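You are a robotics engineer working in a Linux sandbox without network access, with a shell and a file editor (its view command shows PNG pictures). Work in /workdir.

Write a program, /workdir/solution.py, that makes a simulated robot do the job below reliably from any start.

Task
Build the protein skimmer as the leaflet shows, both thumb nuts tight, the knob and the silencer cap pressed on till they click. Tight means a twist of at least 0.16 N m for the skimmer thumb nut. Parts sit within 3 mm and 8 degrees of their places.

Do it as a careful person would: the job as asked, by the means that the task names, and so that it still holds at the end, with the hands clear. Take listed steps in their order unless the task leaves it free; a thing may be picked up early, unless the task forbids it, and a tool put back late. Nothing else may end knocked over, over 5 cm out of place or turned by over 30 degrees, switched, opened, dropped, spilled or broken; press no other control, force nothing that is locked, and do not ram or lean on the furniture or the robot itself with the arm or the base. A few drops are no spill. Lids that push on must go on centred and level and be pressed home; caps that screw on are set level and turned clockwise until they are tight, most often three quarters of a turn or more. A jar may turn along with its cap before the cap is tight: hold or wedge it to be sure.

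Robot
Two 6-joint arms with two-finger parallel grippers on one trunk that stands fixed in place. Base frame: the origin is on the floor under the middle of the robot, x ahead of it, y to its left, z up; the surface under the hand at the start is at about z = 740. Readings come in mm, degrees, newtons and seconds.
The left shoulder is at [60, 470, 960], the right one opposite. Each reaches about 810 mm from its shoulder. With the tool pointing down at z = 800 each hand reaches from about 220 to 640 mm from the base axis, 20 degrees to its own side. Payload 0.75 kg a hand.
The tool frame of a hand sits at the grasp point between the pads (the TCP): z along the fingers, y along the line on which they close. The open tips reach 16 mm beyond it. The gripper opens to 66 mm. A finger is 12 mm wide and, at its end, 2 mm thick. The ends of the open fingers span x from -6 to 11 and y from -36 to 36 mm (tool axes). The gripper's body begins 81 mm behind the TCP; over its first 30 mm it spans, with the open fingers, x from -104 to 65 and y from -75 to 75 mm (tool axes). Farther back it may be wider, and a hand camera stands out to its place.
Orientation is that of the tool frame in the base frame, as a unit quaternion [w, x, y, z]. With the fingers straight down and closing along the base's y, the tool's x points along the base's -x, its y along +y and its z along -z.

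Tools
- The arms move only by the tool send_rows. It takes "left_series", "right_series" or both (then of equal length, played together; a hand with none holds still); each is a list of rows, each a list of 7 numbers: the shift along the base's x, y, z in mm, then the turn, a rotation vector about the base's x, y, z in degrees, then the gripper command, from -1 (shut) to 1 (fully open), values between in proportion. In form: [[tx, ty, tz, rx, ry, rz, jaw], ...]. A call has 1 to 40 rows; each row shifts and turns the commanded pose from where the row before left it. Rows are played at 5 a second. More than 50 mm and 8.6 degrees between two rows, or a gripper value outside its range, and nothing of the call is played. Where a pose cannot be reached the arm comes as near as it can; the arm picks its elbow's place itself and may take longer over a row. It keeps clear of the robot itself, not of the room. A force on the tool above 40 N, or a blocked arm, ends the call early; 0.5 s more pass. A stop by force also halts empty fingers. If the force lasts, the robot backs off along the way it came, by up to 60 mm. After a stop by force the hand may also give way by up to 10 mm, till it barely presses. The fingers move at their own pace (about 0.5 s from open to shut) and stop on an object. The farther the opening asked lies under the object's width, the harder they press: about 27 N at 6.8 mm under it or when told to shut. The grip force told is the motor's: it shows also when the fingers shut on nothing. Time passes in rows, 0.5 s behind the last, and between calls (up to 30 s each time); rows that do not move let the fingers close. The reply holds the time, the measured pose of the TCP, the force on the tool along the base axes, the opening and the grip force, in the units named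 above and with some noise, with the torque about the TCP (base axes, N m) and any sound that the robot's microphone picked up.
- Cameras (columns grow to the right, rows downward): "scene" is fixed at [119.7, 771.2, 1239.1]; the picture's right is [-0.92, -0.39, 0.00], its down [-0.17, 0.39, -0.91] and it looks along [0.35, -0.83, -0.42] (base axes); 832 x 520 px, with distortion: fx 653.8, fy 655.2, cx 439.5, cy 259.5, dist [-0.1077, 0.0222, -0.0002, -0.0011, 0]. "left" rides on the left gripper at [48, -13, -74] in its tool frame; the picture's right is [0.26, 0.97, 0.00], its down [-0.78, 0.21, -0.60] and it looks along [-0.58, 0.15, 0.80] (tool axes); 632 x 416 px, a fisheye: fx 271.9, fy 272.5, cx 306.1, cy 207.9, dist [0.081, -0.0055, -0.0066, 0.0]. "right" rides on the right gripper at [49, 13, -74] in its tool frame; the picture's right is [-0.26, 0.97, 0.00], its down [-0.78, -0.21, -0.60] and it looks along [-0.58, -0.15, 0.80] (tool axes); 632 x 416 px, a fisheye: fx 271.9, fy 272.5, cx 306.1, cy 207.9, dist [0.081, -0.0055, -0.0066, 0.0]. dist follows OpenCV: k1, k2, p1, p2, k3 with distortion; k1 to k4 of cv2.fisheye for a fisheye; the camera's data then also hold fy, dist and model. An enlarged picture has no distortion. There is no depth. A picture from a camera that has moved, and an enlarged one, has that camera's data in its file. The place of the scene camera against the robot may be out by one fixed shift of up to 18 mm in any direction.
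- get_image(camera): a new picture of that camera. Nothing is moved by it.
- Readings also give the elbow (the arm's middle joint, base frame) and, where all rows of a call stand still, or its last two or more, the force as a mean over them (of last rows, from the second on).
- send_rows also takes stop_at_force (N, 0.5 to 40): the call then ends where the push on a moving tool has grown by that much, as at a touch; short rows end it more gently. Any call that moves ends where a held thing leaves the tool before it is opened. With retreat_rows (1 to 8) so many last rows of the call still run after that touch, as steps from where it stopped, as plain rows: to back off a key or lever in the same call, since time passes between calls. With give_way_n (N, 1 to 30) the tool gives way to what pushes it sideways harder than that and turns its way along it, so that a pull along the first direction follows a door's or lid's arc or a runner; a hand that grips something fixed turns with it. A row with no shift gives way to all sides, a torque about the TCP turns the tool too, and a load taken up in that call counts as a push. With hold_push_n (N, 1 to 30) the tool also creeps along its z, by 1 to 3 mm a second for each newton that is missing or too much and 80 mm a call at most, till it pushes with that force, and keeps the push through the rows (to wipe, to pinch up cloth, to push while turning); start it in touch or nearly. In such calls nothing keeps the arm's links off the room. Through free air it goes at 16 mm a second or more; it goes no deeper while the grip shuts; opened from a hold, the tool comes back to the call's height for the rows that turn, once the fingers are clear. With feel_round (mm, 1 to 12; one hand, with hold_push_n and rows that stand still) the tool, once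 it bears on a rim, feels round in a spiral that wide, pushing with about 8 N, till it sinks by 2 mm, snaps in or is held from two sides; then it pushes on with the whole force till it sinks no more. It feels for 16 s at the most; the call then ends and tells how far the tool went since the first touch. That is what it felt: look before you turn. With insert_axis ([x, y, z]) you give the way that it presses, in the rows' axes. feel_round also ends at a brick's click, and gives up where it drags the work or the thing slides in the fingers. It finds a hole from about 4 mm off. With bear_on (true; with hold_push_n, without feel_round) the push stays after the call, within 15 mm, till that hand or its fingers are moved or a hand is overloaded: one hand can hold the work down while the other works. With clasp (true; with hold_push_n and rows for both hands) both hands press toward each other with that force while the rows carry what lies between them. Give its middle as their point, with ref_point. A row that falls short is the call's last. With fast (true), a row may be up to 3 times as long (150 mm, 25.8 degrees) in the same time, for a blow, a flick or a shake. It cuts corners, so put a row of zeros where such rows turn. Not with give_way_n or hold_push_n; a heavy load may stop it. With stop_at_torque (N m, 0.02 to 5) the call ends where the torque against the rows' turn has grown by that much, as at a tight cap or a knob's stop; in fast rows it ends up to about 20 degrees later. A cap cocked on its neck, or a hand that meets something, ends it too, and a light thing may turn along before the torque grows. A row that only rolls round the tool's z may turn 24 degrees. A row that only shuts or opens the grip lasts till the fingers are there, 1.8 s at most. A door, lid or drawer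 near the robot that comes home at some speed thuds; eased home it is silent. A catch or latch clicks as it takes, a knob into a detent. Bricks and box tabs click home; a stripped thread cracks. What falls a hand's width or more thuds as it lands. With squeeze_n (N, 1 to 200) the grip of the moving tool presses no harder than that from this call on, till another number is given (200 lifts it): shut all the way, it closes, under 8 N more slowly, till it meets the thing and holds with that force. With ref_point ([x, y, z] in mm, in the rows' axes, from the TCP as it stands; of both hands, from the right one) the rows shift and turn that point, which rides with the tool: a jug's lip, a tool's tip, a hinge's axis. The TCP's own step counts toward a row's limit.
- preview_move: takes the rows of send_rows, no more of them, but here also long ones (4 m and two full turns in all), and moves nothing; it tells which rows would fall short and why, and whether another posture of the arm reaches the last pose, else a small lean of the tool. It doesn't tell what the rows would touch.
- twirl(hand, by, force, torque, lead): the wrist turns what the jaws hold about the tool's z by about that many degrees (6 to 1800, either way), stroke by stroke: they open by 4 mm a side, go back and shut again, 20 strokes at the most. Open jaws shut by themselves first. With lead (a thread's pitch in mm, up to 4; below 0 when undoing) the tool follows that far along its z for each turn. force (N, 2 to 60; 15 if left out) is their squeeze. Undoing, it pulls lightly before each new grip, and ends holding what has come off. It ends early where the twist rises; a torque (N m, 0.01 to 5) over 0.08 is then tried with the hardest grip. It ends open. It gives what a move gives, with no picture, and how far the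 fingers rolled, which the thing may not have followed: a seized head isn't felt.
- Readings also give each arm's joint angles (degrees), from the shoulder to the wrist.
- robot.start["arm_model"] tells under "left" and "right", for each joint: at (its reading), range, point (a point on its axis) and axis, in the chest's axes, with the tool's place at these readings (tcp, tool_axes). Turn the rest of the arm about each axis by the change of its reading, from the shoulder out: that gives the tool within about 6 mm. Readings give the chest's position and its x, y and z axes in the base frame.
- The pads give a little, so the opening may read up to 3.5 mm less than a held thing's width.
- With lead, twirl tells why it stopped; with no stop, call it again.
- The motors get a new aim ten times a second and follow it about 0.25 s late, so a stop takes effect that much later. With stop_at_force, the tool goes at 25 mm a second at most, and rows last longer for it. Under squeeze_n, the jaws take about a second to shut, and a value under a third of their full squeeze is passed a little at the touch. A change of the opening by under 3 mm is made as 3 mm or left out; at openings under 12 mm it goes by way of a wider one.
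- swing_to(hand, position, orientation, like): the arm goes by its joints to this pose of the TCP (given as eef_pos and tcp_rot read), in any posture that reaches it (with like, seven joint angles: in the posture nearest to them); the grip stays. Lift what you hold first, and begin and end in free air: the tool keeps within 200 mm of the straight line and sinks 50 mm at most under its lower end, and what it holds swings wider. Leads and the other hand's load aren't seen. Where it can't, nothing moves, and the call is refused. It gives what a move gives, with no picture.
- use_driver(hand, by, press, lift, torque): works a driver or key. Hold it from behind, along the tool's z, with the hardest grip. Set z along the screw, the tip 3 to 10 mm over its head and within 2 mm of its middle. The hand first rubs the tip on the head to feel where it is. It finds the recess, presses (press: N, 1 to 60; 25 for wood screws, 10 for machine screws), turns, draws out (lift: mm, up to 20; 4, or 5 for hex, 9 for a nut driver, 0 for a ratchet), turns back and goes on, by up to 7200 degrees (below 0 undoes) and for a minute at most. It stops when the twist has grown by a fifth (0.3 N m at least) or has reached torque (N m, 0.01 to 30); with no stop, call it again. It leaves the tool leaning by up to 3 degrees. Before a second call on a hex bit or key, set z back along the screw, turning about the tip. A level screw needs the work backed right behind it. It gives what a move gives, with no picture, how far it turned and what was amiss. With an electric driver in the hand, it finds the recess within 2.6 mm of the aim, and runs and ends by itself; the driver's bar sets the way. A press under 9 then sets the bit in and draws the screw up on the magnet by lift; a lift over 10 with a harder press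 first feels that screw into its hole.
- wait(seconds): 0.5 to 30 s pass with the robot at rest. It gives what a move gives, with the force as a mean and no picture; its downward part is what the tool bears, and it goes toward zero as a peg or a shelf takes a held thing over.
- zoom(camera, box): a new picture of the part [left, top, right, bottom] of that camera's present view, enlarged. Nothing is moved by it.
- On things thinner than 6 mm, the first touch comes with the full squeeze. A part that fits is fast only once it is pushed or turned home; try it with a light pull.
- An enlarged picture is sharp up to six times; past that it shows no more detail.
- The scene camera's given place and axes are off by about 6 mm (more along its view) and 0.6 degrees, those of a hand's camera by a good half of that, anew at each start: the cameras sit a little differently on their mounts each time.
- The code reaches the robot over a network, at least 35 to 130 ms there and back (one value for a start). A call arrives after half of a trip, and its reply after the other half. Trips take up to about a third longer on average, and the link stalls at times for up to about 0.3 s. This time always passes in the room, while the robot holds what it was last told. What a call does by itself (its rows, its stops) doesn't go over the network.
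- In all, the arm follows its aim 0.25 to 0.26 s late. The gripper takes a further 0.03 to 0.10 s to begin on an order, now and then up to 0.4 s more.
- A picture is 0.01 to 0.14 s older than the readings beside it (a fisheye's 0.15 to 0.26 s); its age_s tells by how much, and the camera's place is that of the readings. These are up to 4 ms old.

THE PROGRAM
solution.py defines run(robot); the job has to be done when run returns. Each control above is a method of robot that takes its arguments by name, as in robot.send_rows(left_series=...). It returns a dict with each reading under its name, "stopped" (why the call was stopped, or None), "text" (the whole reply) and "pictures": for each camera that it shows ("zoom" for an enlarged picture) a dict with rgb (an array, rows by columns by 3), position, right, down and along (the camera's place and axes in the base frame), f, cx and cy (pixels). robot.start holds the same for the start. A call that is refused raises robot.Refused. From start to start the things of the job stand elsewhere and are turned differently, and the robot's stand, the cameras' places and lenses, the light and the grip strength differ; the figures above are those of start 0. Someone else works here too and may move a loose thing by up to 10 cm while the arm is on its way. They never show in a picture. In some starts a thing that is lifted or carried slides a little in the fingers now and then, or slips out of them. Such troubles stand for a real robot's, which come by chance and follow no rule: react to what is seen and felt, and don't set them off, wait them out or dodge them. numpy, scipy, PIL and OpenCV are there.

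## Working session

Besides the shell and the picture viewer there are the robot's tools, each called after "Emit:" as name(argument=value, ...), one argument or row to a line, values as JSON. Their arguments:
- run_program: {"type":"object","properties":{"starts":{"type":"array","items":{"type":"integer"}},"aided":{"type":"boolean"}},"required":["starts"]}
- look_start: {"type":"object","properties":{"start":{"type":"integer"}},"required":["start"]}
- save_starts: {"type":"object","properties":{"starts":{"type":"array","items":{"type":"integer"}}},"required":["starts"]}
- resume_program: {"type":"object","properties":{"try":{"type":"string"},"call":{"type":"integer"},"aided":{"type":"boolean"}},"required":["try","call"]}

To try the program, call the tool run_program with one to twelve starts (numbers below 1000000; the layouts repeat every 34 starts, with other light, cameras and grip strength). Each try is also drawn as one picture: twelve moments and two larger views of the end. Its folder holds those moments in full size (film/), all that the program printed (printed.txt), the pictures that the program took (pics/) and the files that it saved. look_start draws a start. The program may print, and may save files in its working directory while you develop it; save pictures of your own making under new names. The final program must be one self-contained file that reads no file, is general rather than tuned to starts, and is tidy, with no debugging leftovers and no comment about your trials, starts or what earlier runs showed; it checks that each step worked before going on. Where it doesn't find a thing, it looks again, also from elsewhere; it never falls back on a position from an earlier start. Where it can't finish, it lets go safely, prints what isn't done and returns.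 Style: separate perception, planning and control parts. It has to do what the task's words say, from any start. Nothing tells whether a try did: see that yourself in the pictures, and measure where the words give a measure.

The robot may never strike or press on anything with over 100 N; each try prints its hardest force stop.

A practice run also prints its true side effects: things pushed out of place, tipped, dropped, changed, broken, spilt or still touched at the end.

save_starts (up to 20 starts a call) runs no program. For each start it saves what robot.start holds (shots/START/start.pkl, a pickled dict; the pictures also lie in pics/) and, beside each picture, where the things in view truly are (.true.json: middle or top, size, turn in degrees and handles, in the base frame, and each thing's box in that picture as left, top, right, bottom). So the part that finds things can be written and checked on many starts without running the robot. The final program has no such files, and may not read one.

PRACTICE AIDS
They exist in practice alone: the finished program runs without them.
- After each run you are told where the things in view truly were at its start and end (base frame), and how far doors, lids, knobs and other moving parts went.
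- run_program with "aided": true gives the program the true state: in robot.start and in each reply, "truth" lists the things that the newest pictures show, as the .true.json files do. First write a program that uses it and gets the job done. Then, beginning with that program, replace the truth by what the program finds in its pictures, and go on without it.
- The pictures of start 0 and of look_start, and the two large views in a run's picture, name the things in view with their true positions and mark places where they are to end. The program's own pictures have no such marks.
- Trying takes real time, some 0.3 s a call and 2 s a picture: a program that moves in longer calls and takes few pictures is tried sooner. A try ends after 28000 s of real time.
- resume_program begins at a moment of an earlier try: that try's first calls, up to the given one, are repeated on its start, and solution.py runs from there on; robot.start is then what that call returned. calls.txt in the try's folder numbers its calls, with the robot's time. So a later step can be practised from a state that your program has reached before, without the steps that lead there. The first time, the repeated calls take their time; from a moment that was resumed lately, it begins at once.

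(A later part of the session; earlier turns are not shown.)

Emit:
run_program(
  starts=[184,185,186,187,188,189],
)

```text
start 184: the program ran to its end; ended at 1782 s after 1260 calls; force stops 0; side effects: none; picture: runs/061_start184/film.png
truly, at the start (base frame, mm): skimmer base middle [450.0, 48.0, 812.0], turned 93.0 degrees; large seal middle [317.0, 287.0, 759.0], turned -79.0 degrees; skimmer pump middle [586.0, -63.0, 768.0], turned -138.0 degrees; bubble plate middle [438.0, 210.0, 746.0], turned 34.0 degrees; body tube middle [440.0, 348.0, 795.0], turned -101.0 degrees; cone plate middle [592.0, 221.0, 765.0], turned -84.0 degrees; outlet pipe middle [568.0, -151.0, 823.0], turned -85.0 degrees; air pipe middle [572.0, -201.0, 820.0], turned -85.0 degrees; air silencer middle [654.0, -233.0, 758.0], turned 118.0 degrees; silencer foam middle [309.0, 138.0, 756.0], turned 102.0 degrees; neck tube middle [449.0, -114.0, 772.0], turned 103.0 degrees; small seal middle [332.0, 208.0, 759.0], turned -79.0 degrees; collection cup middle [367.0, -422.0, 770.0], turned 92.0 degrees; cup lid middle [428.0, -206.0, 753.0], turned -74.0 degrees; skimmer thumb nut middle [595.0, 87.0, 748.0], turned 58.0 degrees; skimmer thumb nut middle [328.0, -208.0, 748.0], turned 173.0 degrees
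truly, at the end (base frame, mm): skimmer base middle [344.0, 0.0, 812.0], turned -64.0 degrees; large seal middle [335.0, -5.0, 754.0], turned -74.0 degrees; skimmer pump middle [335.0, -5.0, 780.0], turned -102.0 degrees; bubble plate middle [335.0, -5.0, 798.0], turned 25.0 degrees; body tube middle [335.0, -5.0, 812.0], turned -144.0 degrees; cone plate middle [347.0, 1.0, 892.0], turned -64.0 degrees; outlet pipe middle [397.0, -26.0, 827.0], turned -58.0 degrees; air pipe middle [356.0, 57.0, 825.0], turned -66.0 degrees; air silencer middle [355.0, 56.0, 903.0], turned 159.0 degrees; silencer foam middle [355.0, 55.0, 917.0], turned 162.0 degrees; neck tube middle [335.0, -5.0, 935.0], turned 73.0 degrees; small seal middle [335.0, -5.0, 920.0], turned -176.0 degrees; collection cup middle [335.0, -5.0, 952.0], turned -152.0 degrees; cup lid middle [335.0, -6.0, 989.0], turned -83.0 degrees; skimmer thumb nut middle [306.0, 54.0, 884.0], turned -90.0 degrees; skimmer thumb nut middle [364.0, -64.0, 884.0], turned 133.0 degrees
the left arm cannot reach along its way; looking again
The skimmer is built.

start 185: the program ran to its end; ended at 1820 s after 1260 calls; force stops 0; side effects: none; picture: runs/061_start185/film.png
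truly, at the start (base frame, mm): skimmer base middle [460.0, -82.0, 812.0], turned -92.0 degrees; large seal middle [321.0, 148.0, 759.0], turned -82.0 degrees; skimmer pump middle [430.0, 55.0, 768.0], turned -23.0 degrees; bubble plate middle [422.0, 156.0, 746.0], turned 170.0 degrees; body tube middle [317.0, 283.0, 795.0], turned 34.0 degrees; cone plate middle [550.0, 156.0, 765.0], turned -85.0 degrees; outlet pipe middle [567.0, -284.0, 823.0], turned -81.0 degrees; air pipe middle [575.0, -333.0, 820.0], turned -81.0 degrees; air silencer middle [429.0, -265.0, 758.0], turned -116.0 degrees; silencer foam middle [283.0, -187.0, 756.0], turned 162.0 degrees; neck tube middle [339.0, -74.0, 772.0], turned 154.0 degrees; small seal middle [332.0, 69.0, 759.0], turned -82.0 degrees; collection cup middle [423.0, -484.0, 770.0], turned -135.0 degrees; cup lid middle [364.0, -374.0, 753.0], turned -85.0 degrees; skimmer thumb nut middle [605.0, -120.0, 748.0], turned 97.0 degrees; skimmer thumb nut middle [587.0, -37.0, 748.0], turned -177.0 degrees
truly, at the end (base frame, mm): skimmer base middle [346.0, -63.0, 812.0], turned 178.0 degrees; large seal middle [347.0, -53.0, 754.0], turned 40.0 degrees; skimmer pump middle [346.0, -53.0, 780.0], turned 42.0 degrees; bubble plate middle [346.0, -52.0, 798.0], turned 7.0 degrees; body tube middle [347.0, -53.0, 812.0], turned 42.0 degrees; cone plate middle [345.0, -66.0, 892.0], turned 177.0 degrees; outlet pipe middle [299.0, -97.0, 827.0], turned 20.0 degrees; air pipe middle [390.0, -102.0, 825.0], turned -67.0 degrees; air silencer middle [389.0, -102.0, 903.0], turned -94.0 degrees; silencer foam middle [389.0, -103.0, 917.0], turned 64.0 degrees; neck tube middle [346.0, -53.0, 935.0], turned -170.0 degrees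; small seal middle [346.0, -54.0, 920.0], turned -152.0 degrees; collection cup middle [345.0, -54.0, 952.0], turned -58.0 degrees; cup lid middle [345.0, -54.0, 989.0], turned 27.0 degrees; skimmer thumb nut middle [413.0, -56.0, 884.0], turned 107.0 degrees; skimmer thumb nut middle [281.0, -50.0, 884.0], turned -123.0 degrees
the knob is not where it was; looking again
The skimmer is built.

start 186: the program ran to its end; ended at 1956 s after 1401 calls; force stops 1, the hardest at 40 N; side effects: sk neck on the floor; sk collar on the floor; picture: runs/061_start186/film.png
truly, at the start (base frame, mm): skimmer base middle [489.0, 31.0, 812.0], turned -179.0 degrees; large seal middle [338.0, 288.0, 759.0], turned -92.0 degrees; skimmer pump middle [491.0, 251.0, 768.0], turned -143.0 degrees; bubble plate middle [442.0, 358.0, 746.0], turned 138.0 degrees; body tube middle [327.0, 65.0, 795.0], turned -158.0 degrees; cone plate middle [593.0, 253.0, 765.0], turned -94.0 degrees; outlet pipe middle [598.0, -182.0, 823.0], turned -90.0 degrees; air pipe middle [598.0, -232.0, 820.0], turned -90.0 degrees; air silencer middle [533.0, -251.0, 758.0], turned 3.0 degrees; silencer foam middle [360.0, -316.0, 756.0], turned 88.0 degrees; neck tube middle [472.0, -293.0, 772.0], turned -46.0 degrees; small seal middle [335.0, 208.0, 759.0], turned -92.0 degrees; collection cup middle [459.0, -213.0, 770.0], turned 14.0 degrees; cup lid middle [365.0, -220.0, 753.0], turned -35.0 degrees; skimmer thumb nut middle [537.0, -70.0, 748.0], turned -34.0 degrees; skimmer thumb nut middle [444.0, 159.0, 748.0], turned -140.0 degrees
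truly, at the end (base frame, mm): skimmer base middle [327.0, -2.0, 812.0], turned -92.0 degrees; large seal middle [317.0, -1.0, 754.0], turned -51.0 degrees; skimmer pump middle [317.0, -1.0, 780.0], turned 170.0 degrees; bubble plate middle [317.0, -1.0, 798.0], turned 180.0 degrees; body tube middle [317.0, -1.0, 812.0], turned -147.0 degrees; cone plate middle [330.0, -2.0, 892.0], turned -93.0 degrees; outlet pipe middle [360.0, -49.0, 827.0], turned -61.0 degrees; air pipe middle [365.0, 43.0, 824.0], turned -56.0 degrees; air silencer middle [365.0, 43.0, 903.0], turned 50.0 degrees; silencer foam middle [365.0, 43.0, 917.0], turned -160.0 degrees; neck tube middle [2.0, 426.0, 16.0], turned -176.0 degrees; small seal middle [3.0, 403.0, 18.0], turned 166.0 degrees; collection cup middle [459.0, -213.0, 770.0], turned 14.0 degrees; cup lid middle [365.0, -220.0, 753.0], turned -35.0 degrees; skimmer thumb nut middle [314.0, -67.0, 884.0], turned -78.0 degrees; skimmer thumb nut middle [319.0, 64.0, 884.0], turned -146.0 degrees
the knob is not where it was; looking again
the small seal is not seen where it should be; looking again
not found: small seal; looking again
not found: small seal; looking again
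Giving up: the small seal could not be put in its place
Not done: small seal, collection cup, cup lid

start 187: the program ran to its end; ended at 1716 s after 1262 calls; force stops 0; side effects: none; picture: runs/061_start187/film.png
truly, at the start (base frame, mm): skimmer base middle [460.0, -67.0, 812.0], turned -95.0 degrees; large seal middle [311.0, 140.0, 759.0], turned -82.0 degrees; skimmer pump middle [636.0, -56.0, 768.0], turned -174.0 degrees; bubble plate middle [431.0, 166.0, 746.0], turned 35.0 degrees; body tube middle [376.0, 324.0, 795.0], turned -38.0 degrees; cone plate middle [564.0, 168.0, 765.0], turned -95.0 degrees; outlet pipe middle [487.0, -225.0, 823.0], turned -67.0 degrees; air pipe middle [507.0, -271.0, 820.0], turned -67.0 degrees; air silencer middle [552.0, -352.0, 766.0], turned 29.0 degrees; silencer foam middle [554.0, -431.0, 756.0], turned 84.0 degrees; neck tube middle [412.0, -493.0, 772.0], turned 45.0 degrees; small seal middle [322.0, 61.0, 759.0], turned -82.0 degrees; collection cup middle [389.0, -298.0, 770.0], turned 86.0 degrees; cup lid middle [482.0, -441.0, 753.0], turned 172.0 degrees; skimmer thumb nut middle [574.0, -135.0, 748.0], turned 94.0 degrees; skimmer thumb nut middle [325.0, -101.0, 748.0], turned -109.0 degrees
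truly, at the end (base frame, mm): skimmer base middle [354.0, -62.0, 812.0], turned 179.0 degrees; large seal middle [355.0, -52.0, 754.0], turned 39.0 degrees; skimmer pump middle [355.0, -52.0, 780.0], turned -120.0 degrees; bubble plate middle [355.0, -52.0, 798.0], turned 31.0 degrees; body tube middle [355.0, -53.0, 812.0], turned -90.0 degrees; cone plate middle [354.0, -66.0, 892.0], turned 179.0 degrees; outlet pipe middle [308.0, -97.0, 827.0], turned -60.0 degrees; air pipe middle [399.0, -100.0, 825.0], turned -43.0 degrees; neck tube middle [355.0, -53.0, 935.0], turned 153.0 degrees; small seal middle [355.0, -53.0, 920.0], turned 103.0 degrees; collection cup middle [355.0, -53.0, 952.0], turned 115.0 degrees; cup lid middle [355.0, -53.0, 989.0], turned -149.0 degrees; skimmer thumb nut middle [289.0, -51.0, 884.0], turned -23.0 degrees; skimmer thumb nut middle [421.0, -54.0, 884.0], turned -137.0 degrees; level knob middle [308.0, -97.0, 899.0], turned 78.0 degrees; silencer cap middle [398.0, -102.0, 925.0], turned -57.0 degrees
the fingers met something at the pump; looking again
The skimmer is built.

start 188: the program ran to its end; ended at 2049 s after 1506 calls; force stops 0; side effects: sk neck on the floor; sk collar on the floor; picture: runs/061_start188/film.png
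truly, at the start (base frame, mm): skimmer base middle [492.0, 43.0, 812.0], turned -89.0 degrees; large seal middle [325.0, 259.0, 759.0], turned -80.0 degrees; skimmer pump middle [323.0, 95.0, 768.0], turned 48.0 degrees; bubble plate middle [428.0, 207.0, 746.0], turned 159.0 degrees; body tube middle [355.0, 455.0, 795.0], turned 165.0 degrees; cone plate middle [570.0, 284.0, 765.0], turned -80.0 degrees; outlet pipe middle [603.0, -158.0, 823.0], turned -88.0 degrees; air pipe middle [606.0, -208.0, 820.0], turned -88.0 degrees; air silencer middle [565.0, -359.0, 758.0], turned -67.0 degrees; silencer foam middle [376.0, -221.0, 756.0], turned 113.0 degrees; neck tube middle [493.0, -268.0, 772.0], turned -72.0 degrees; small seal middle [339.0, 180.0, 759.0], turned -80.0 degrees; collection cup middle [448.0, -170.0, 770.0], turned -126.0 degrees; cup lid middle [313.0, -319.0, 753.0], turned -179.0 degrees; skimmer thumb nut middle [341.0, -80.0, 748.0], turned -81.0 degrees; skimmer thumb nut middle [296.0, -226.0, 748.0], turned -99.0 degrees
truly, at the end (base frame, mm): skimmer base middle [325.0, 5.0, 812.0], turned -90.0 degrees; large seal middle [315.0, 6.0, 754.0], turned -101.0 degrees; skimmer pump middle [314.0, 5.0, 780.0], turned 30.0 degrees; bubble plate middle [315.0, 5.0, 798.0], turned 136.0 degrees; body tube middle [315.0, 6.0, 812.0], turned 89.0 degrees; cone plate middle [328.0, 5.0, 892.0], turned -90.0 degrees; outlet pipe middle [360.0, -41.0, 827.0], turned -61.0 degrees; air pipe middle [361.0, 50.0, 825.0], turned -59.0 degrees; air silencer middle [361.0, 50.0, 903.0], turned 16.0 degrees; silencer foam middle [361.0, 50.0, 917.0], turned 80.0 degrees; neck tube middle [153.0, -524.0, 16.0], turned -88.0 degrees; small seal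 middle [120.0, -531.0, 18.0], turned -93.0 degrees; collection cup middle [448.0, -170.0, 770.0], turned -126.0 degrees; cup lid middle [313.0, -319.0, 753.0], turned -179.0 degrees; skimmer thumb nut middle [315.0, 71.0, 884.0], turned -84.0 degrees; skimmer thumb nut middle [314.0, -61.0, 884.0], turned -150.0 degrees
stopped in row 8 (left hand): the held thing left the tool; the commanded pose is now the measured one; looking again
the right hand met something; looking again
stopped in row 21 (left hand): the held thing left the tool; the commanded pose is now the measured one; looking again
the small seal is not seen where it should be; looking again
not found: small seal; looking again
not found: small seal; looking again
Giving up: the small seal could not be put in its place
Not done: small seal, collection cup, cup lid

start 189: the program ran to its end; ended at 1757 s after 1262 calls; force stops 0; side effects: none; picture: runs/061_start189/film.png
truly, at the start (base frame, mm): skimmer base middle [449.0, 26.0, 812.0], turned -91.0 degrees; large seal middle [331.0, 295.0, 759.0], turned -83.0 degrees; skimmer pump middle [372.0, 454.0, 768.0], turned 19.0 degrees; bubble plate middle [446.0, 164.0, 746.0], turned 17.0 degrees; body tube middle [474.0, 350.0, 795.0], turned 74.0 degrees; cone plate middle [625.0, 252.0, 765.0], turned 145.0 degrees; outlet pipe middle [614.0, -146.0, 823.0], turned -84.0 degrees; air pipe middle [619.0, -196.0, 820.0], turned -84.0 degrees; air silencer middle [379.0, -340.0, 758.0], turned -97.0 degrees; silencer foam middle [609.0, 20.0, 756.0], turned -167.0 degrees; neck tube middle [501.0, -332.0, 772.0], turned 104.0 degrees; small seal middle [340.0, 216.0, 759.0], turned -83.0 degrees; collection cup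 middle [566.0, -54.0, 770.0], turned 92.0 degrees; cup lid middle [397.0, -130.0, 753.0], turned -37.0 degrees; skimmer thumb nut middle [300.0, 0.0, 748.0], turned -98.0 degrees; skimmer thumb nut middle [294.0, -190.0, 748.0], turned 114.0 degrees
truly, at the end (base frame, mm): skimmer base middle [328.0, -5.0, 812.0], turned -93.0 degrees; large seal middle [318.0, -4.0, 754.0], turned -47.0 degrees; skimmer pump middle [319.0, -4.0, 780.0], turned 26.0 degrees; bubble plate middle [319.0, -5.0, 798.0], turned -64.0 degrees; body tube middle [318.0, -4.0, 812.0], turned 82.0 degrees; cone plate middle [332.0, -5.0, 892.0], turned -93.0 degrees; outlet pipe middle [362.0, -53.0, 827.0], turned -61.0 degrees; air pipe middle [367.0, 38.0, 825.0], turned -61.0 degrees; air silencer middle [366.0, 37.0, 903.0], turned 10.0 degrees; silencer foam middle [367.0, 37.0, 917.0], turned 150.0 degrees; neck tube middle [320.0, -5.0, 935.0], turned 147.0 degrees; small seal middle [319.0, -5.0, 920.0], turned 180.0 degrees; collection cup middle [319.0, -6.0, 952.0], turned 114.0 degrees; cup lid middle [319.0, -6.0, 989.0], turned 35.0 degrees; skimmer thumb nut middle [322.0, 61.0, 884.0], turned -102.0 degrees; skimmer thumb nut middle [315.0, -70.0, 884.0], turned 75.0 degrees
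the bubble plate is not where it was; looking again
The skimmer is built.
```

```bash
cd /workdir; ls runs/061_start186 runs/061_start186/pics | head -30; ls runs/061_start186/pics | tail -5; grep -n "small seal\|slip on" src/*.py | head -60
```

```text
runs/061_start186:
calls.txt
film
film.png
pics
printed.txt
solution.py

runs/061_start186/pics:
000_left.json
000_left.png
000_right.json
000_right.png
000_scene.json
000_scene.png
006_zoom.json
006_zoom.png
009_zoom.json
009_zoom.png
013_zoom.json
013_zoom.png
017_zoom.json
017_zoom.png
020_zoom.json
020_zoom.png
024_zoom.json
024_zoom.png
028_zoom.json
028_zoom.png
032_zoom.json
992_zoom.png
997_zoom.json
997_zoom.png
998_zoom.json
998_zoom.png
src/c_parts.py:79:    "small seal": [seal(14.55, 19.05, 0.8)],
src/c_parts.py:85:RIDERS = {"seal board": {"large seal": (-40, 0, 17), "small seal": (40, 0, 17)},
src/c_parts.py:123:    "small seal": Grip(4.3, 4.4, wall=16.8, ledge=(31.4, 5)), "collection cup": Grip(50, 58.1),
src/c_parts.py:138:            "slip on": Finish(0.8, 1.5, (20, 30), 0.3), "screw": Finish(0.4, 1.9)}
src/c_parts.py:152:    Step("large seal", "base", (0, -10, 12), (11,), "slip on"),
src/c_parts.py:166:    Step("small seal", "neck tube", (0, 0, 14), (49.6,), "slip on", loose_host=True),
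src/h_plan.py:10:UPRIGHT_REACH = {"small seal": 580, "large seal": 620}
src/j_work.py:72:        return [self.tool(self.step.gates[0] - 3 if self.step.finish == "slip on" else 0)]
src/j_work.py:85:        arm, seal = self.arm, self.step.finish == "slip on"
src/j_work.py:289:            elif step.finish != "slip on":
src/j_work.py:310:        if step.finish == "slip on":
src/k_job.py:8:                 "knob", "silencer", "silencer cap", "first nut", "second nut", "foam", "large seal", "small seal",
src/k_job.py:134:        shown = [part for step, part in zip(LEAFLET, parts) if step.finish != "slip on"]
src/k_job.py:154:        if step.finish == "slip on":
src/k_job.py:345:        caught = step.finish == "slip on" and level < 6 and height < step.gates[0] - 0.5
src/k_job.py:354:        low = step.gates[0] - 2 if step.finish == "slip on" else 0
```

```bash
cd /workdir && cat src/j_work.py
```

```text
# ======================================================================
# Control: taking parts, fitting them and pressing them home
# ======================================================================

HOVER, PECKS = 14.0, 14
FREE_DROP = 3.0  # a snap part is let go this far over its seat, so that it centres itself before its catch takes
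VAR = [0.5, 0]  #D
STROKE, TIGHT = 156 * DEG, 0.18


def misfit(part, goal):
    """How far a part is from a pose: sideways and upward in mm, and its tilt in degrees."""
    offset = apply(inv(goal), part.T[:3, 3])
    turn = 0 if part.round else abs(wrap(yaw_of(part.T) - yaw_of(goal)))
    return norm(offset[:2]) + 50 * turn, offset[2], angle_between(part.T[:3, 2], goal[:3, 2]) / DEG


def lodged(part, seat, step):
    """Whether a part lies so deep all round that it must be in its last gate."""
    level, height, tilt = misfit(part, seat)
    return level < 6 and -5 < height + part.radius * math.sin(tilt * DEG) < step.gates[-1] - FINISHES[step.finish].hold


def grips(arm, thing):
    """Whether the fingers stand as far apart as they do on a part."""
    width = GRIPS[thing.kind].width
    return max(width - (12 if thing.kind == "foam" else 4.5), 1.5) < arm.width < width + 1.5


def round_about(T):
    """Poses that the tool passes when it rolls once round."""
    return [spun(T, angle) for angle in SPINS[::9]]


def turn_path(arm, centre, angle):
    """Joint angles that take the tool clockwise round an upright axis."""
    axis, angles = pose(centre), np.linspace(0, angle, int(angle / (8 * DEG)) + 2)[1:]
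    path = [arm.solve(spun(axis, -a) @ inv(axis) @ arm.T, limits=False) for a in angles]
    if any(q is None for q in path):
        raise Trouble(f"the {arm.side} arm cannot reach round the nut")
    return path


def tool_for(thing, T, up=0.0):
    """Where the tool must be for the part that it holds to stand at a pose."""
    return raised(T, up) @ inv(thing.frame.local)


class Insertion:
    """A held part finds its way through the gates of its seat."""

    def __init__(self, world, step):
        self.world, self.step, self.finish = world, step, FINISHES[step.finish]
        self.part, self.host = world.things[step.part], world.things[step.host]
        self.arm = world.holder(self.part)
        self.spin = self.part.round * (yaw_of(self.part.goal) - yaw_of(self.host.T))
        self.cameras = [world.eyes[self.arm]]

    @property
    def seat(self):
        return self.host.T @ pose(self.step.seat, rot_z(self.spin))

    def tool(self, up, aside=(0, 0)):
        return tool_for(self.part, self.seat @ pose([*aside, up]))

    def poses(self):
        """Poses of the tool for which the other arm must leave room."""
        if self.step.finish == "screw":
            return round_about(self.tool(0))
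        return [self.tool(self.step.gates[0] - 3 if self.step.finish == "slip on" else 0)]

    def offset(self):
        return apply(inv(self.seat), self.part.T[:3, 3])

    def measure(self, gate, slip):
        self.world.slipped(self.arm, self.part, slip)
        self.world.jostle(self.host, 1)
        self.world.measure(self.cameras, self.part, self.host, apply(self.seat, gate * EZ))
        log('  measured', self.offset(), 'tilt %.1f' % misfit(self.part, self.seat)[2], 'F', self.arm.force)  #D

    def peck(self, gate, aside):
        """Comes down on the opening once; gives where the part landed."""
        arm, seal = self.arm, self.step.finish == "slip on"
        arm.move(self.tool(gate + 4, aside), 4)
        arm.settle(self.tool(gate + 2.5, aside), 0.8, 2, 3)
        log('  aligned', aside, self.offset())  #D
        arm.move(self.tool(gate - 1.5, aside), 1.3)
        landed = self.offset()[:2]
        log('  landed', self.offset(), arm.force)  #D
        for push in (1, 3 if seal else 6):
            if (seal or self.offset()[2] > gate - self.finish.depth) and norm(self.offset()[:2] - aside) < 2:
                arm.move(self.tool(self.offset()[2] - 2, aside), 1.0, push=push)
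                log('  pushed', push, self.offset(), arm.force)  #D
        return landed

    def inside(self, gate, landed, count):
        """Whether the part is in a gate after so many pecks; it is measured if it has sunk, and now and then besides."""
        if self.offset()[2] < gate - self.finish.depth or count % 2:
            self.measure(gate, 0.8)
        level, height, tilt = misfit(self.part, self.seat)
        return level < self.finish.leeway and tilt < 1.2 * self.finish.leeway + 1 and height < gate - self.finish.depth

    def reach(self):
        return self.finish.leeway - 0.3

    def enter(self, gate):
        """Pecks where the opening most likely is, till the part is in it."""
        places = lattice(*[np.arange(-3, 3.1, 0.25)] * 2)
        places = places[np.linalg.norm(places, axis=1) < self.reach()]
        belief, drift = np.exp(-(places ** 2).sum(1) / 1.3), np.zeros(2)
        for count in range(PECKS):
            aside = places[belief.argmax()] - drift
            landed = self.peck(gate, aside)
            if self.inside(gate, landed, count):
                return
            if self.offset()[2] > gate - self.finish.depth:
                belief *= 1 - 0.8 * np.exp(-((places - landed) ** 2).sum(1) / 1.3)
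            drift += (np.clip(landed - aside, -2, 2) - drift) / min(count + 2, 4)
        raise Trouble(f"the {self.part.name} does not go in")


class InsertionOnLooseTube(Insertion):
    """A loose tube tilts under a seal that rests on its rim, so only pictures tell whether the two are in line."""

    def reach(self):
        return 0.1

    def inside(self, gate, landed, count):
        tube, upright = self.host.frame, self.host.frame.local[:3, :3]
        if norm(landed) > 1.3 + 0.07 * count and count % 3 < 2:
            return False
        self.world.estimate.loosen(tube, spreads(tilt=0.7))
        self.measure(gate, 0.8)
        level, height, tilt = misfit(self.part, self.seat)
        log('  tube', twist_between(pose((0, 0, 36), upright), tube.local) / U6, 'level %.2f' % level)  #D
        self.world.estimate.put(tube, tube.parent, pose(tube.local[:3, 3], upright), spreads(0.25, 0.15, 0.15, 0))
        return level < 0.75 + 0.05 * count and height < gate + 0.3 and tilt < 4 + 0.3 * count


def insertion(world, step):
    return (InsertionOnLooseTube if step.loose_host else Insertion)(world, step)


class Hands:
    def __init__(self, world, planner):
        self.world, self.planner, self.estimate = world, planner, world.estimate

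    def go(self, arm, q):
        """Goes to a posture, if there is a free way."""
        stations = None if q is None else self.planner.way(arm, q)
        if stations is not None:
            arm.swing(*stations)
        return stations is not None

    def go_home(self, arm):
        """Sends an arm home, after the other one if that bars its way."""
        other = self.world.other(arm)
        if not (self.go(arm, home_posture(arm)) or self.go(other, home_posture(other)) and self.go(arm, home_posture(arm))):
            raise Trouble(f"the {arm.side} arm finds no free way back")

    def travel(self, arm, T, *later):
        """Goes to a pose, first sending the other arm home if it is in the way there or at some later poses."""
        q = arm.solve(T, limits=False)
        if q is None or np.any(np.abs(q) > JOINT_ENDS):
            raise Trouble(f"the {arm.side} arm cannot reach there")
        if self.planner.crowded(arm, [T, *later]) or not self.go(arm, q):
            self.go_home(self.world.other(arm))
            if not self.go(arm, q):
                raise Trouble(f"the {arm.side} arm finds no free way")

    def watch(self, arm, point, radius, *poses):
        """The cameras for work at a point, after the free hand has gone where it sees that point."""
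        other = self.world.other(arm)
        postures = [q for q in (arm.angles, *(arm.solve(T, limits=False) for T in poses)) if q is not None]
        other.opening = Arm.OPEN
        for q in self.planner.viewpoints(other, point, postures, hidden_by=arm.bodies(arm.angles, arm.width), radius=radius)[:3]:
            if self.go(other, q):
                return [self.world.eyes[arm], self.world.eyes[other]]
        if not self.go(other, home_posture(other)) and self.planner.crowded(arm, poses):
            raise Trouble(f"the {other.side} arm is in the way")
        return [self.world.eyes[arm]]

    def back_off(self, arm):
        """Lifts a hand, with what it holds, straight up till it is above all that stands near."""
        held = self.world.held_by(arm)
        arm.relax()
        if not held and arm.width > arm.opening + 2:
            arm.grip(min(arm.width + 10, Arm.OPEN))
        lowest = min([apply(arm.T, PADS)] + [thing.T[:3, 3] for thing in held], key=lambda point: point[2])
        near = Obstacles.of_things(self.planner.standing()).near(lowest, 45).points
        rise = max(near[:, 2].max(initial=TABLE_Z + 40) + 20 - lowest[2], 10)
        arm.follow(climb(arm.angles, forward(arm.angles)[2, 3] + rise, 8))

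    def pick(self, thing, carry):
        arm, grip = carry.arm, GRIPS[thing.kind]
        log('pick', thing.name, arm.side, 'lean %.0f cost %.1f' % (math.degrees(math.atan2(-carry.grasp[2, 0], -carry.grasp[2, 2])), carry.cost))  #D
        self.reach(arm, thing, carry.grasp, open_width(thing))
        self.take_hold(arm, thing, carry.goal)
        arm.move(raised(arm.T, grip.lift), 7)

    def take_hold(self, arm, thing, goal):
        self.close_on(arm, thing)
        thing.goal = goal
        self.estimate.attach(thing.frame, arm.tool)
        self.estimate.loosen(thing.frame, spreads(0.8, 0.5, 1.5, 1.5), arm.T @ pose(PADS))
        arm.load = GRIPS[thing.kind].weight

    def close_on(self, arm, thing):
        arm.squeeze(GRIPS[thing.kind].force)
        log('  width', arm.width)  #D
        if not grips(arm, thing):
            arm.grip(min(max(open_width(thing), arm.width + 10), Arm.OPEN))
            raise Trouble(f"the {thing.name} is not between the fingers")

    def reach(self, arm, thing, G, opening):
        """Makes sure from above that a part is where it should be, and lowers the fingers to a pose in its axes."""
        above = approach_height(thing, thing.T, G)
        arm.opening = self.planner.viewing_width(over_grasp(thing.T, G, above), opening)
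        self.travel(arm, over_grasp(thing.T, G, above), thing.T @ G)
        self.world.jostle(thing, 5)
        if not self.world.look(self.world.eyes[arm], thing):
            raise Trouble(f"the {thing.name} is not where it was")
        arm.opening = opening
        arm.move(over_grasp(thing.T, G, above - 17), 6)
        arm.settle(over_grasp(thing.T, G, above - 17), 1.5, 3)
        arm.move(thing.T @ G, 8)
        arm.settle(thing.T @ G, 0.7, 0.4 if GRIPS[thing.kind].wall else 0.8)
        log('  at', twist_between(thing.T @ G, arm.T) / U6)  #D
        if norm(twist_between(thing.T @ G, arm.T)[:3]) > 3:
            raise Trouble(f"the fingers met something at the {thing.name}")

    def feel_held(self, arm, thing, slip):
        self.world.slipped(arm, thing, slip)
        if not grips(arm, thing):
            raise Trouble(f"the {thing.name} has left the fingers")

    def measure_held(self, arm, thing, slip):
        self.feel_held(arm, thing, slip)
        if not self.world.look(self.world.eyes[arm], thing, least=0.2 if thing.glassy else 0.3):
            raise Trouble(f"the {thing.name} is not seen in the fingers")

    def set_down(self, thing, by_feel=False):
        """Stands the held part on the table; if the base has swung in the fingers, the table lays it flat again."""
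        arm, goal = self.world.holder(thing), thing.goal
        check = self.feel_held if by_feel or thing.kind == "base" else self.measure_held
        check(arm, thing, 1)
        self.travel(arm, tool_for(thing, goal, 25), tool_for(thing, goal))
        check(arm, thing, 1.5)
        arm.move(tool_for(thing, goal, 4), 8)
        arm.move(tool_for(thing, goal, -1), 2)
        self.release(arm, thing)
        tilt, yaw = round(tilt_of(goal) / DEG), math.atan2(thing.T[1, 2], thing.T[0, 2])
        rest = resting(thing.kind, tilt, thing.T[:2, 3], yaw if 0 < tilt < 180 else yaw_of(thing.T))
        self.estimate.put(thing.frame, None, rest, thing.standing_spread(3, rest))
        if not self.world.look(self.world.eyes[arm], thing):
            raise Trouble(f"the {thing.name} does not stand where it was set down")

    def release(self, arm, thing, onto=None):
        """Opens the fingers, and rises straight over where they held a part."""
        if arm.push > 3 or arm.load:
            arm.load = 0.0
            arm.relax()
        self.estimate.attach(thing.frame, onto and onto.frame)
        clear = raised(arm.T, max(approach_height(thing, thing.T, inv(thing.T) @ arm.T), 25))
        arm.grip(open_width(thing))
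        arm.move(clear, 8)

    def fit(self, step):
        """Brings the held part to its seat, and lets go of it there."""
        way_in = insertion(self.world, step)
        arm, part, host, tool, first = way_in.arm, way_in.part, way_in.host, way_in.tool, step.gates[0]
        self.measure_held(arm, part, 1)
        self.travel(arm, tool(first + HOVER))
        way_in.cameras = self.watch(arm, apply(way_in.seat, first * EZ), part.radius, *way_in.poses())
        self.world.jostle(host, 3)
        clicks = self.world.clicks()
        try:
            for gate in step.gates:
                self.sink(arm, tool(gate + HOVER), 0, 10, near=5)
                way_in.measure(gate, 1.5 if gate == first else 0.5)
                if VAR[1]: break  #D
                way_in.enter(gate)
            if step.finish == "screw":
                self.stroke(arm, part.T[:3, 3])
            elif step.finish == "click":
                self.sink(arm, tool(FREE_DROP), 0, 10, near=1.3)
            elif step.finish != "slip on":
                self.sink(arm, tool(0), 0 if part.kind == "foam" else 5, 25 if step.finish == "press" else 15)
        except Trouble:
            log('  in fit:', traceback.format_exc().split('\n')[-2])  #D
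            if not lodged(part, way_in.seat, step):
                raise
        part.secured = step.finish == "set" or (step.finish == "click" and self.world.clicks() > clicks)
        if VAR[1]: arm.move(tool(step.gates[0] + 2), 2); arm.settle(tool(step.gates[0] + 1, VAR[1]), 0.5, 1); VAR[1] = 0  #D
        self.leave(arm, step, way_in.cameras)

    def put_in_line(self, step, height):
        """A part that was pushed stands in line with its seat and not below it, however the push has bent the arm."""
        part, host = self.world.things[step.part], self.world.things[step.host]
        seat = pose(step.seat, rot_z(yaw_of(part.T) - yaw_of(host.T)))
        self.estimate.put(part.frame, host.frame, raised(seat, max(height, 0)), spreads(0.5, 1.5, min(2, 60 / part.height), 0))

    def leave(self, arm, step, cameras):
        """Lets go of a part at its seat, and measures how it has come to rest."""
        part, host = self.world.things[step.part], self.world.things[step.host]
        self.release(arm, part, host)
        part.pushes = 0
        if step.finish == "slip on":
            self.estimate.put(part.frame, host.frame, raised(pose(step.seat), step.gates[0] - 2), spreads(0.7, 2, 5, 0))
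        elif step.finish == "press":
            self.put_in_line(step, misfit(part, host.T @ pose(step.seat))[1])
        self.world.jostle(part, 6)
        self.world.measure(cameras, part, host, apply(host.T, step.seat))
        log('FITTED', part.name, apply(inv(host.T @ pose(step.seat)), part.T[:3, 3]), 'tilt %.1f' % misfit(part, host.T)[2], part.secured)  #D

    def straighten(self, step):
        """Takes hold of a seal that hangs askew on the rim and turns it level there; gives whether a hand could."""
        part, host = self.world.things[step.part], self.world.things[step.host]
        rim = raised(host.T @ pose(step.seat), step.gates[0] + (1 if step.loose_host else -1.5))
        level = pose(rim[:3, 3], turn_onto(part.T[:3, 2], rim[:3, 2]) @ part.T[:3, :3])
        _, arm, G, level = self.planner.levelling(part, level)
        if arm is None:
            return False
        log('straighten', part.name, arm.side)  #D
        arm.opening, on_host = open_width(part), inv(host.T) @ level
        self.travel(arm, over_grasp(part.T, G, approach_height(part, part.T, G)), part.T @ G, level @ G)
        cameras = self.watch(arm, part.T[:3, 3], part.radius, part.T @ G, level @ G, raised(level @ G, 25))
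        self.reach(arm, part, G, open_width(part))
        self.take_hold(arm, part, host.T @ on_host)
        pulled = shifted(part.goal, 1.5 * unit((apply(arm.T, PADS) - part.T[:3, 3]) * [1, 1, 0]))
        start, twist = part.T, twist_between(part.T, pulled)
        poses = [tool_for(part, nudged(start, twist * share)) for share in np.linspace(0, 1, 9)]
        arm.follow([q for A, B in zip(poses, poses[1:]) for q in arm.straight(A, B, 3)])
        log('  levelled', apply(inv(host.T @ pose(step.seat)), part.T[:3, 3]), arm.force)  #D
        way_in = insertion(self.world, step)
        way_in.cameras = cameras
        way_in.measure(step.gates[0], 2)
        if step.loose_host or norm(way_in.offset()[:2]) > 1.7:
            way_in.enter(step.gates[0])
        else:
            arm.move(raised(poses[-1], -1), 1.0, push=2)
        self.leave(arm, step, cameras)
        return True

    def sink(self, arm, T, least, most, near=0.7):
        """Goes down to a pose, pushing harder while it is held back, and ends with the least force or with a click."""
        push, stride, drift, clicks = 0.0, 6.0, np.zeros(2), self.world.clicks()
        for _ in range(40):
            left = arm.T[2, 3] - T[2, 3]
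            if self.world.clicks() > clicks or push > most or (left < near + arm.push / 15 and arm.push >= least) or left < -3:
                break
            step = np.clip(left, 0.8, stride)
            arm.move(shifted(T, [*-drift, left - step]), min(2.6, step / 2), push=push)
            drift = np.clip(0.8 * drift + 0.4 * (arm.T - T)[:2, 3], -1.5, 1.5)
            log('  sink', push, arm.T[:3, 3] - T[:3, 3], arm.force)  #D
            if left < 1.5 or arm.T[2, 3] - T[2, 3] > left - 0.5 * step:
                push, stride = push + 5, 2.0
            else:
                stride = min(2 * stride, 4 if push else 10)
        if arm.push:
            arm.relax()

    def push(self, step):
        """Pushes a part down to its seat with the fingertips."""
        part, host = self.world.things[step.part], self.world.things[step.host]
        seat = pose(step.seat, rot_z(yaw_of(part.T) - yaw_of(host.T)))
        _, arm, G, _ = self.planner.push(part, host.T @ seat)
        if arm is None:
            raise Trouble(f"no hand can push the {part.name}")
        proud = misfit(part, host.T @ seat)[1]
        log('push', part.name, arm.side, 'lean %.0f' % math.degrees(math.atan2(-G[2, 0], -G[2, 2])))  #D
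        arm.opening, top = ledge(part)
        self.travel(arm, raised(host.T @ seat @ G, proud + 22), host.T @ seat @ G)
        cameras = self.watch(arm, part.T[:3, 3], part.radius, host.T @ seat @ G)
        arm.move(raised(host.T @ seat @ G, proud + 5), 6)
        self.world.measure(cameras, part, host, part.T[:3, 3])
        astray = apply(part.T, top * EZ) - apply(host.T @ seat, top * EZ)
        aim = shifted(host.T @ seat @ G, np.clip(astray * [1, 1, 0] * (1 + part.pushes % 3) / 2, -1.5, 1.5))
        arm.settle(raised(aim, proud + 2.5), 0.4, 1)
        clicks, (least, most) = self.world.clicks(), FINISHES[step.finish].forces
        try:
            self.sink(arm, aim, min(least + 5 * part.pushes, most), most)
        except Stopped:
            log('  in push: stopped')  #D
            arm.relax()
        pushed_to = (arm.T @ inv(G))[2, 3] - (host.T @ seat)[2, 3]
        part.secured |= self.world.clicks() > clicks if step.finish == "click" else abs(pushed_to) < 3
        part.pushes += 1
        self.put_in_line(step, pushed_to)
        arm.move(raised(host.T @ seat @ G, proud + 24), 8)
        self.world.jostle(part, 5)
        self.world.measure(cameras, part, host, part.T[:3, 3])
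        log('PUSHED', part.name, apply(inv(host.T @ seat), part.T[:3, 3]), 'tilt %.1f' % misfit(part, host.T @ seat)[2], part.secured, 'to %.1f' % pushed_to)  #D

    def stroke(self, arm, stud):
        """Turns a held nut clockwise as far as the wrist goes; gives False if a rising twist stopped it."""
        try:
            arm.follow(turn_path(arm, stud, max(STROKE - arm.angles[5], 0)), push=2, stop_at_torque=0.14)
        except Stopped:
            return False
        return True

    def screw(self, step):
        """Runs a nut down its stud, stroke by stroke, and twists it tight."""
        nut, base = self.world.things[step.part], self.world.things[step.host]

        def first_grasp(arm):
            return pose(nut.T[:3, 3]) @ grasp(nut, arm.azimuth(nut.T[:3, 3]) + STROKE, 0)

        def grip_anew():
            """Lets go, measures the nut and takes it with the wrist turned back; gives its height over the seat."""
            arm.grip(open_width(nut))
            arm.relax()
            self.estimate.loosen(nut.frame, spreads(0, 1))
            self.world.jostle(base, 10)
            self.world.measure(cameras, nut, base, nut.T[:3, 3])
            log('  nut', nut.frame.local[:3, 3], base.T[:2, 3], '%.1f' % (yaw_of(base.T) / DEG), np.array(idle))  #D
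            arm.swing(arm.solve(first_grasp(arm), limits=False))
            arm.settle(first_grasp(arm), 0.7, 0.8)
            self.close_on(arm, nut)
            return misfit(nut, base.T @ pose(step.seat))[1]

        arm = min(self.world.arms, key=lambda arm: posture_cost(arm.solve(raised(first_grasp(arm), 30))))
        log('screw', nut.name, arm.side)  #D
        arm.opening = open_width(nut)
        self.travel(arm, raised(first_grasp(arm), 30), *round_about(first_grasp(arm)))
        cameras = self.watch(arm, nut.T[:3, 3], nut.radius, *round_about(first_grasp(arm)))
        arm.follow(turn_path(arm, nut.T[:3, 3], 30 * DEG))
        idle = [arm.torque[2]]
        self.reach(arm, nut, inv(nut.T) @ first_grasp(arm), open_width(nut))
        self.close_on(arm, nut)
        for _ in range(12):
            free = self.stroke(arm, nut.T[:3, 3])
            idle += [arm.torque[2]] * free
            if grip_anew() < 2 and not free:
                twists = []
                while len(twists) < 4 and sum(twist > TIGHT for twist in twists) < 2:
                    arm.follow(turn_path(arm, nut.T[:3, 3], 15 * DEG), push=3)
                    twists.append(arm.torque[2] - np.median(idle))
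                log('  twists', np.array(twists), arm.width)  #D
                nut.secured = max(twists) > TIGHT
            if nut.secured:
                break
        self.release(arm, nut, base)
        self.world.jostle(base, 10)
        self.world.measure(cameras, nut, base, nut.T[:3, 3])
```

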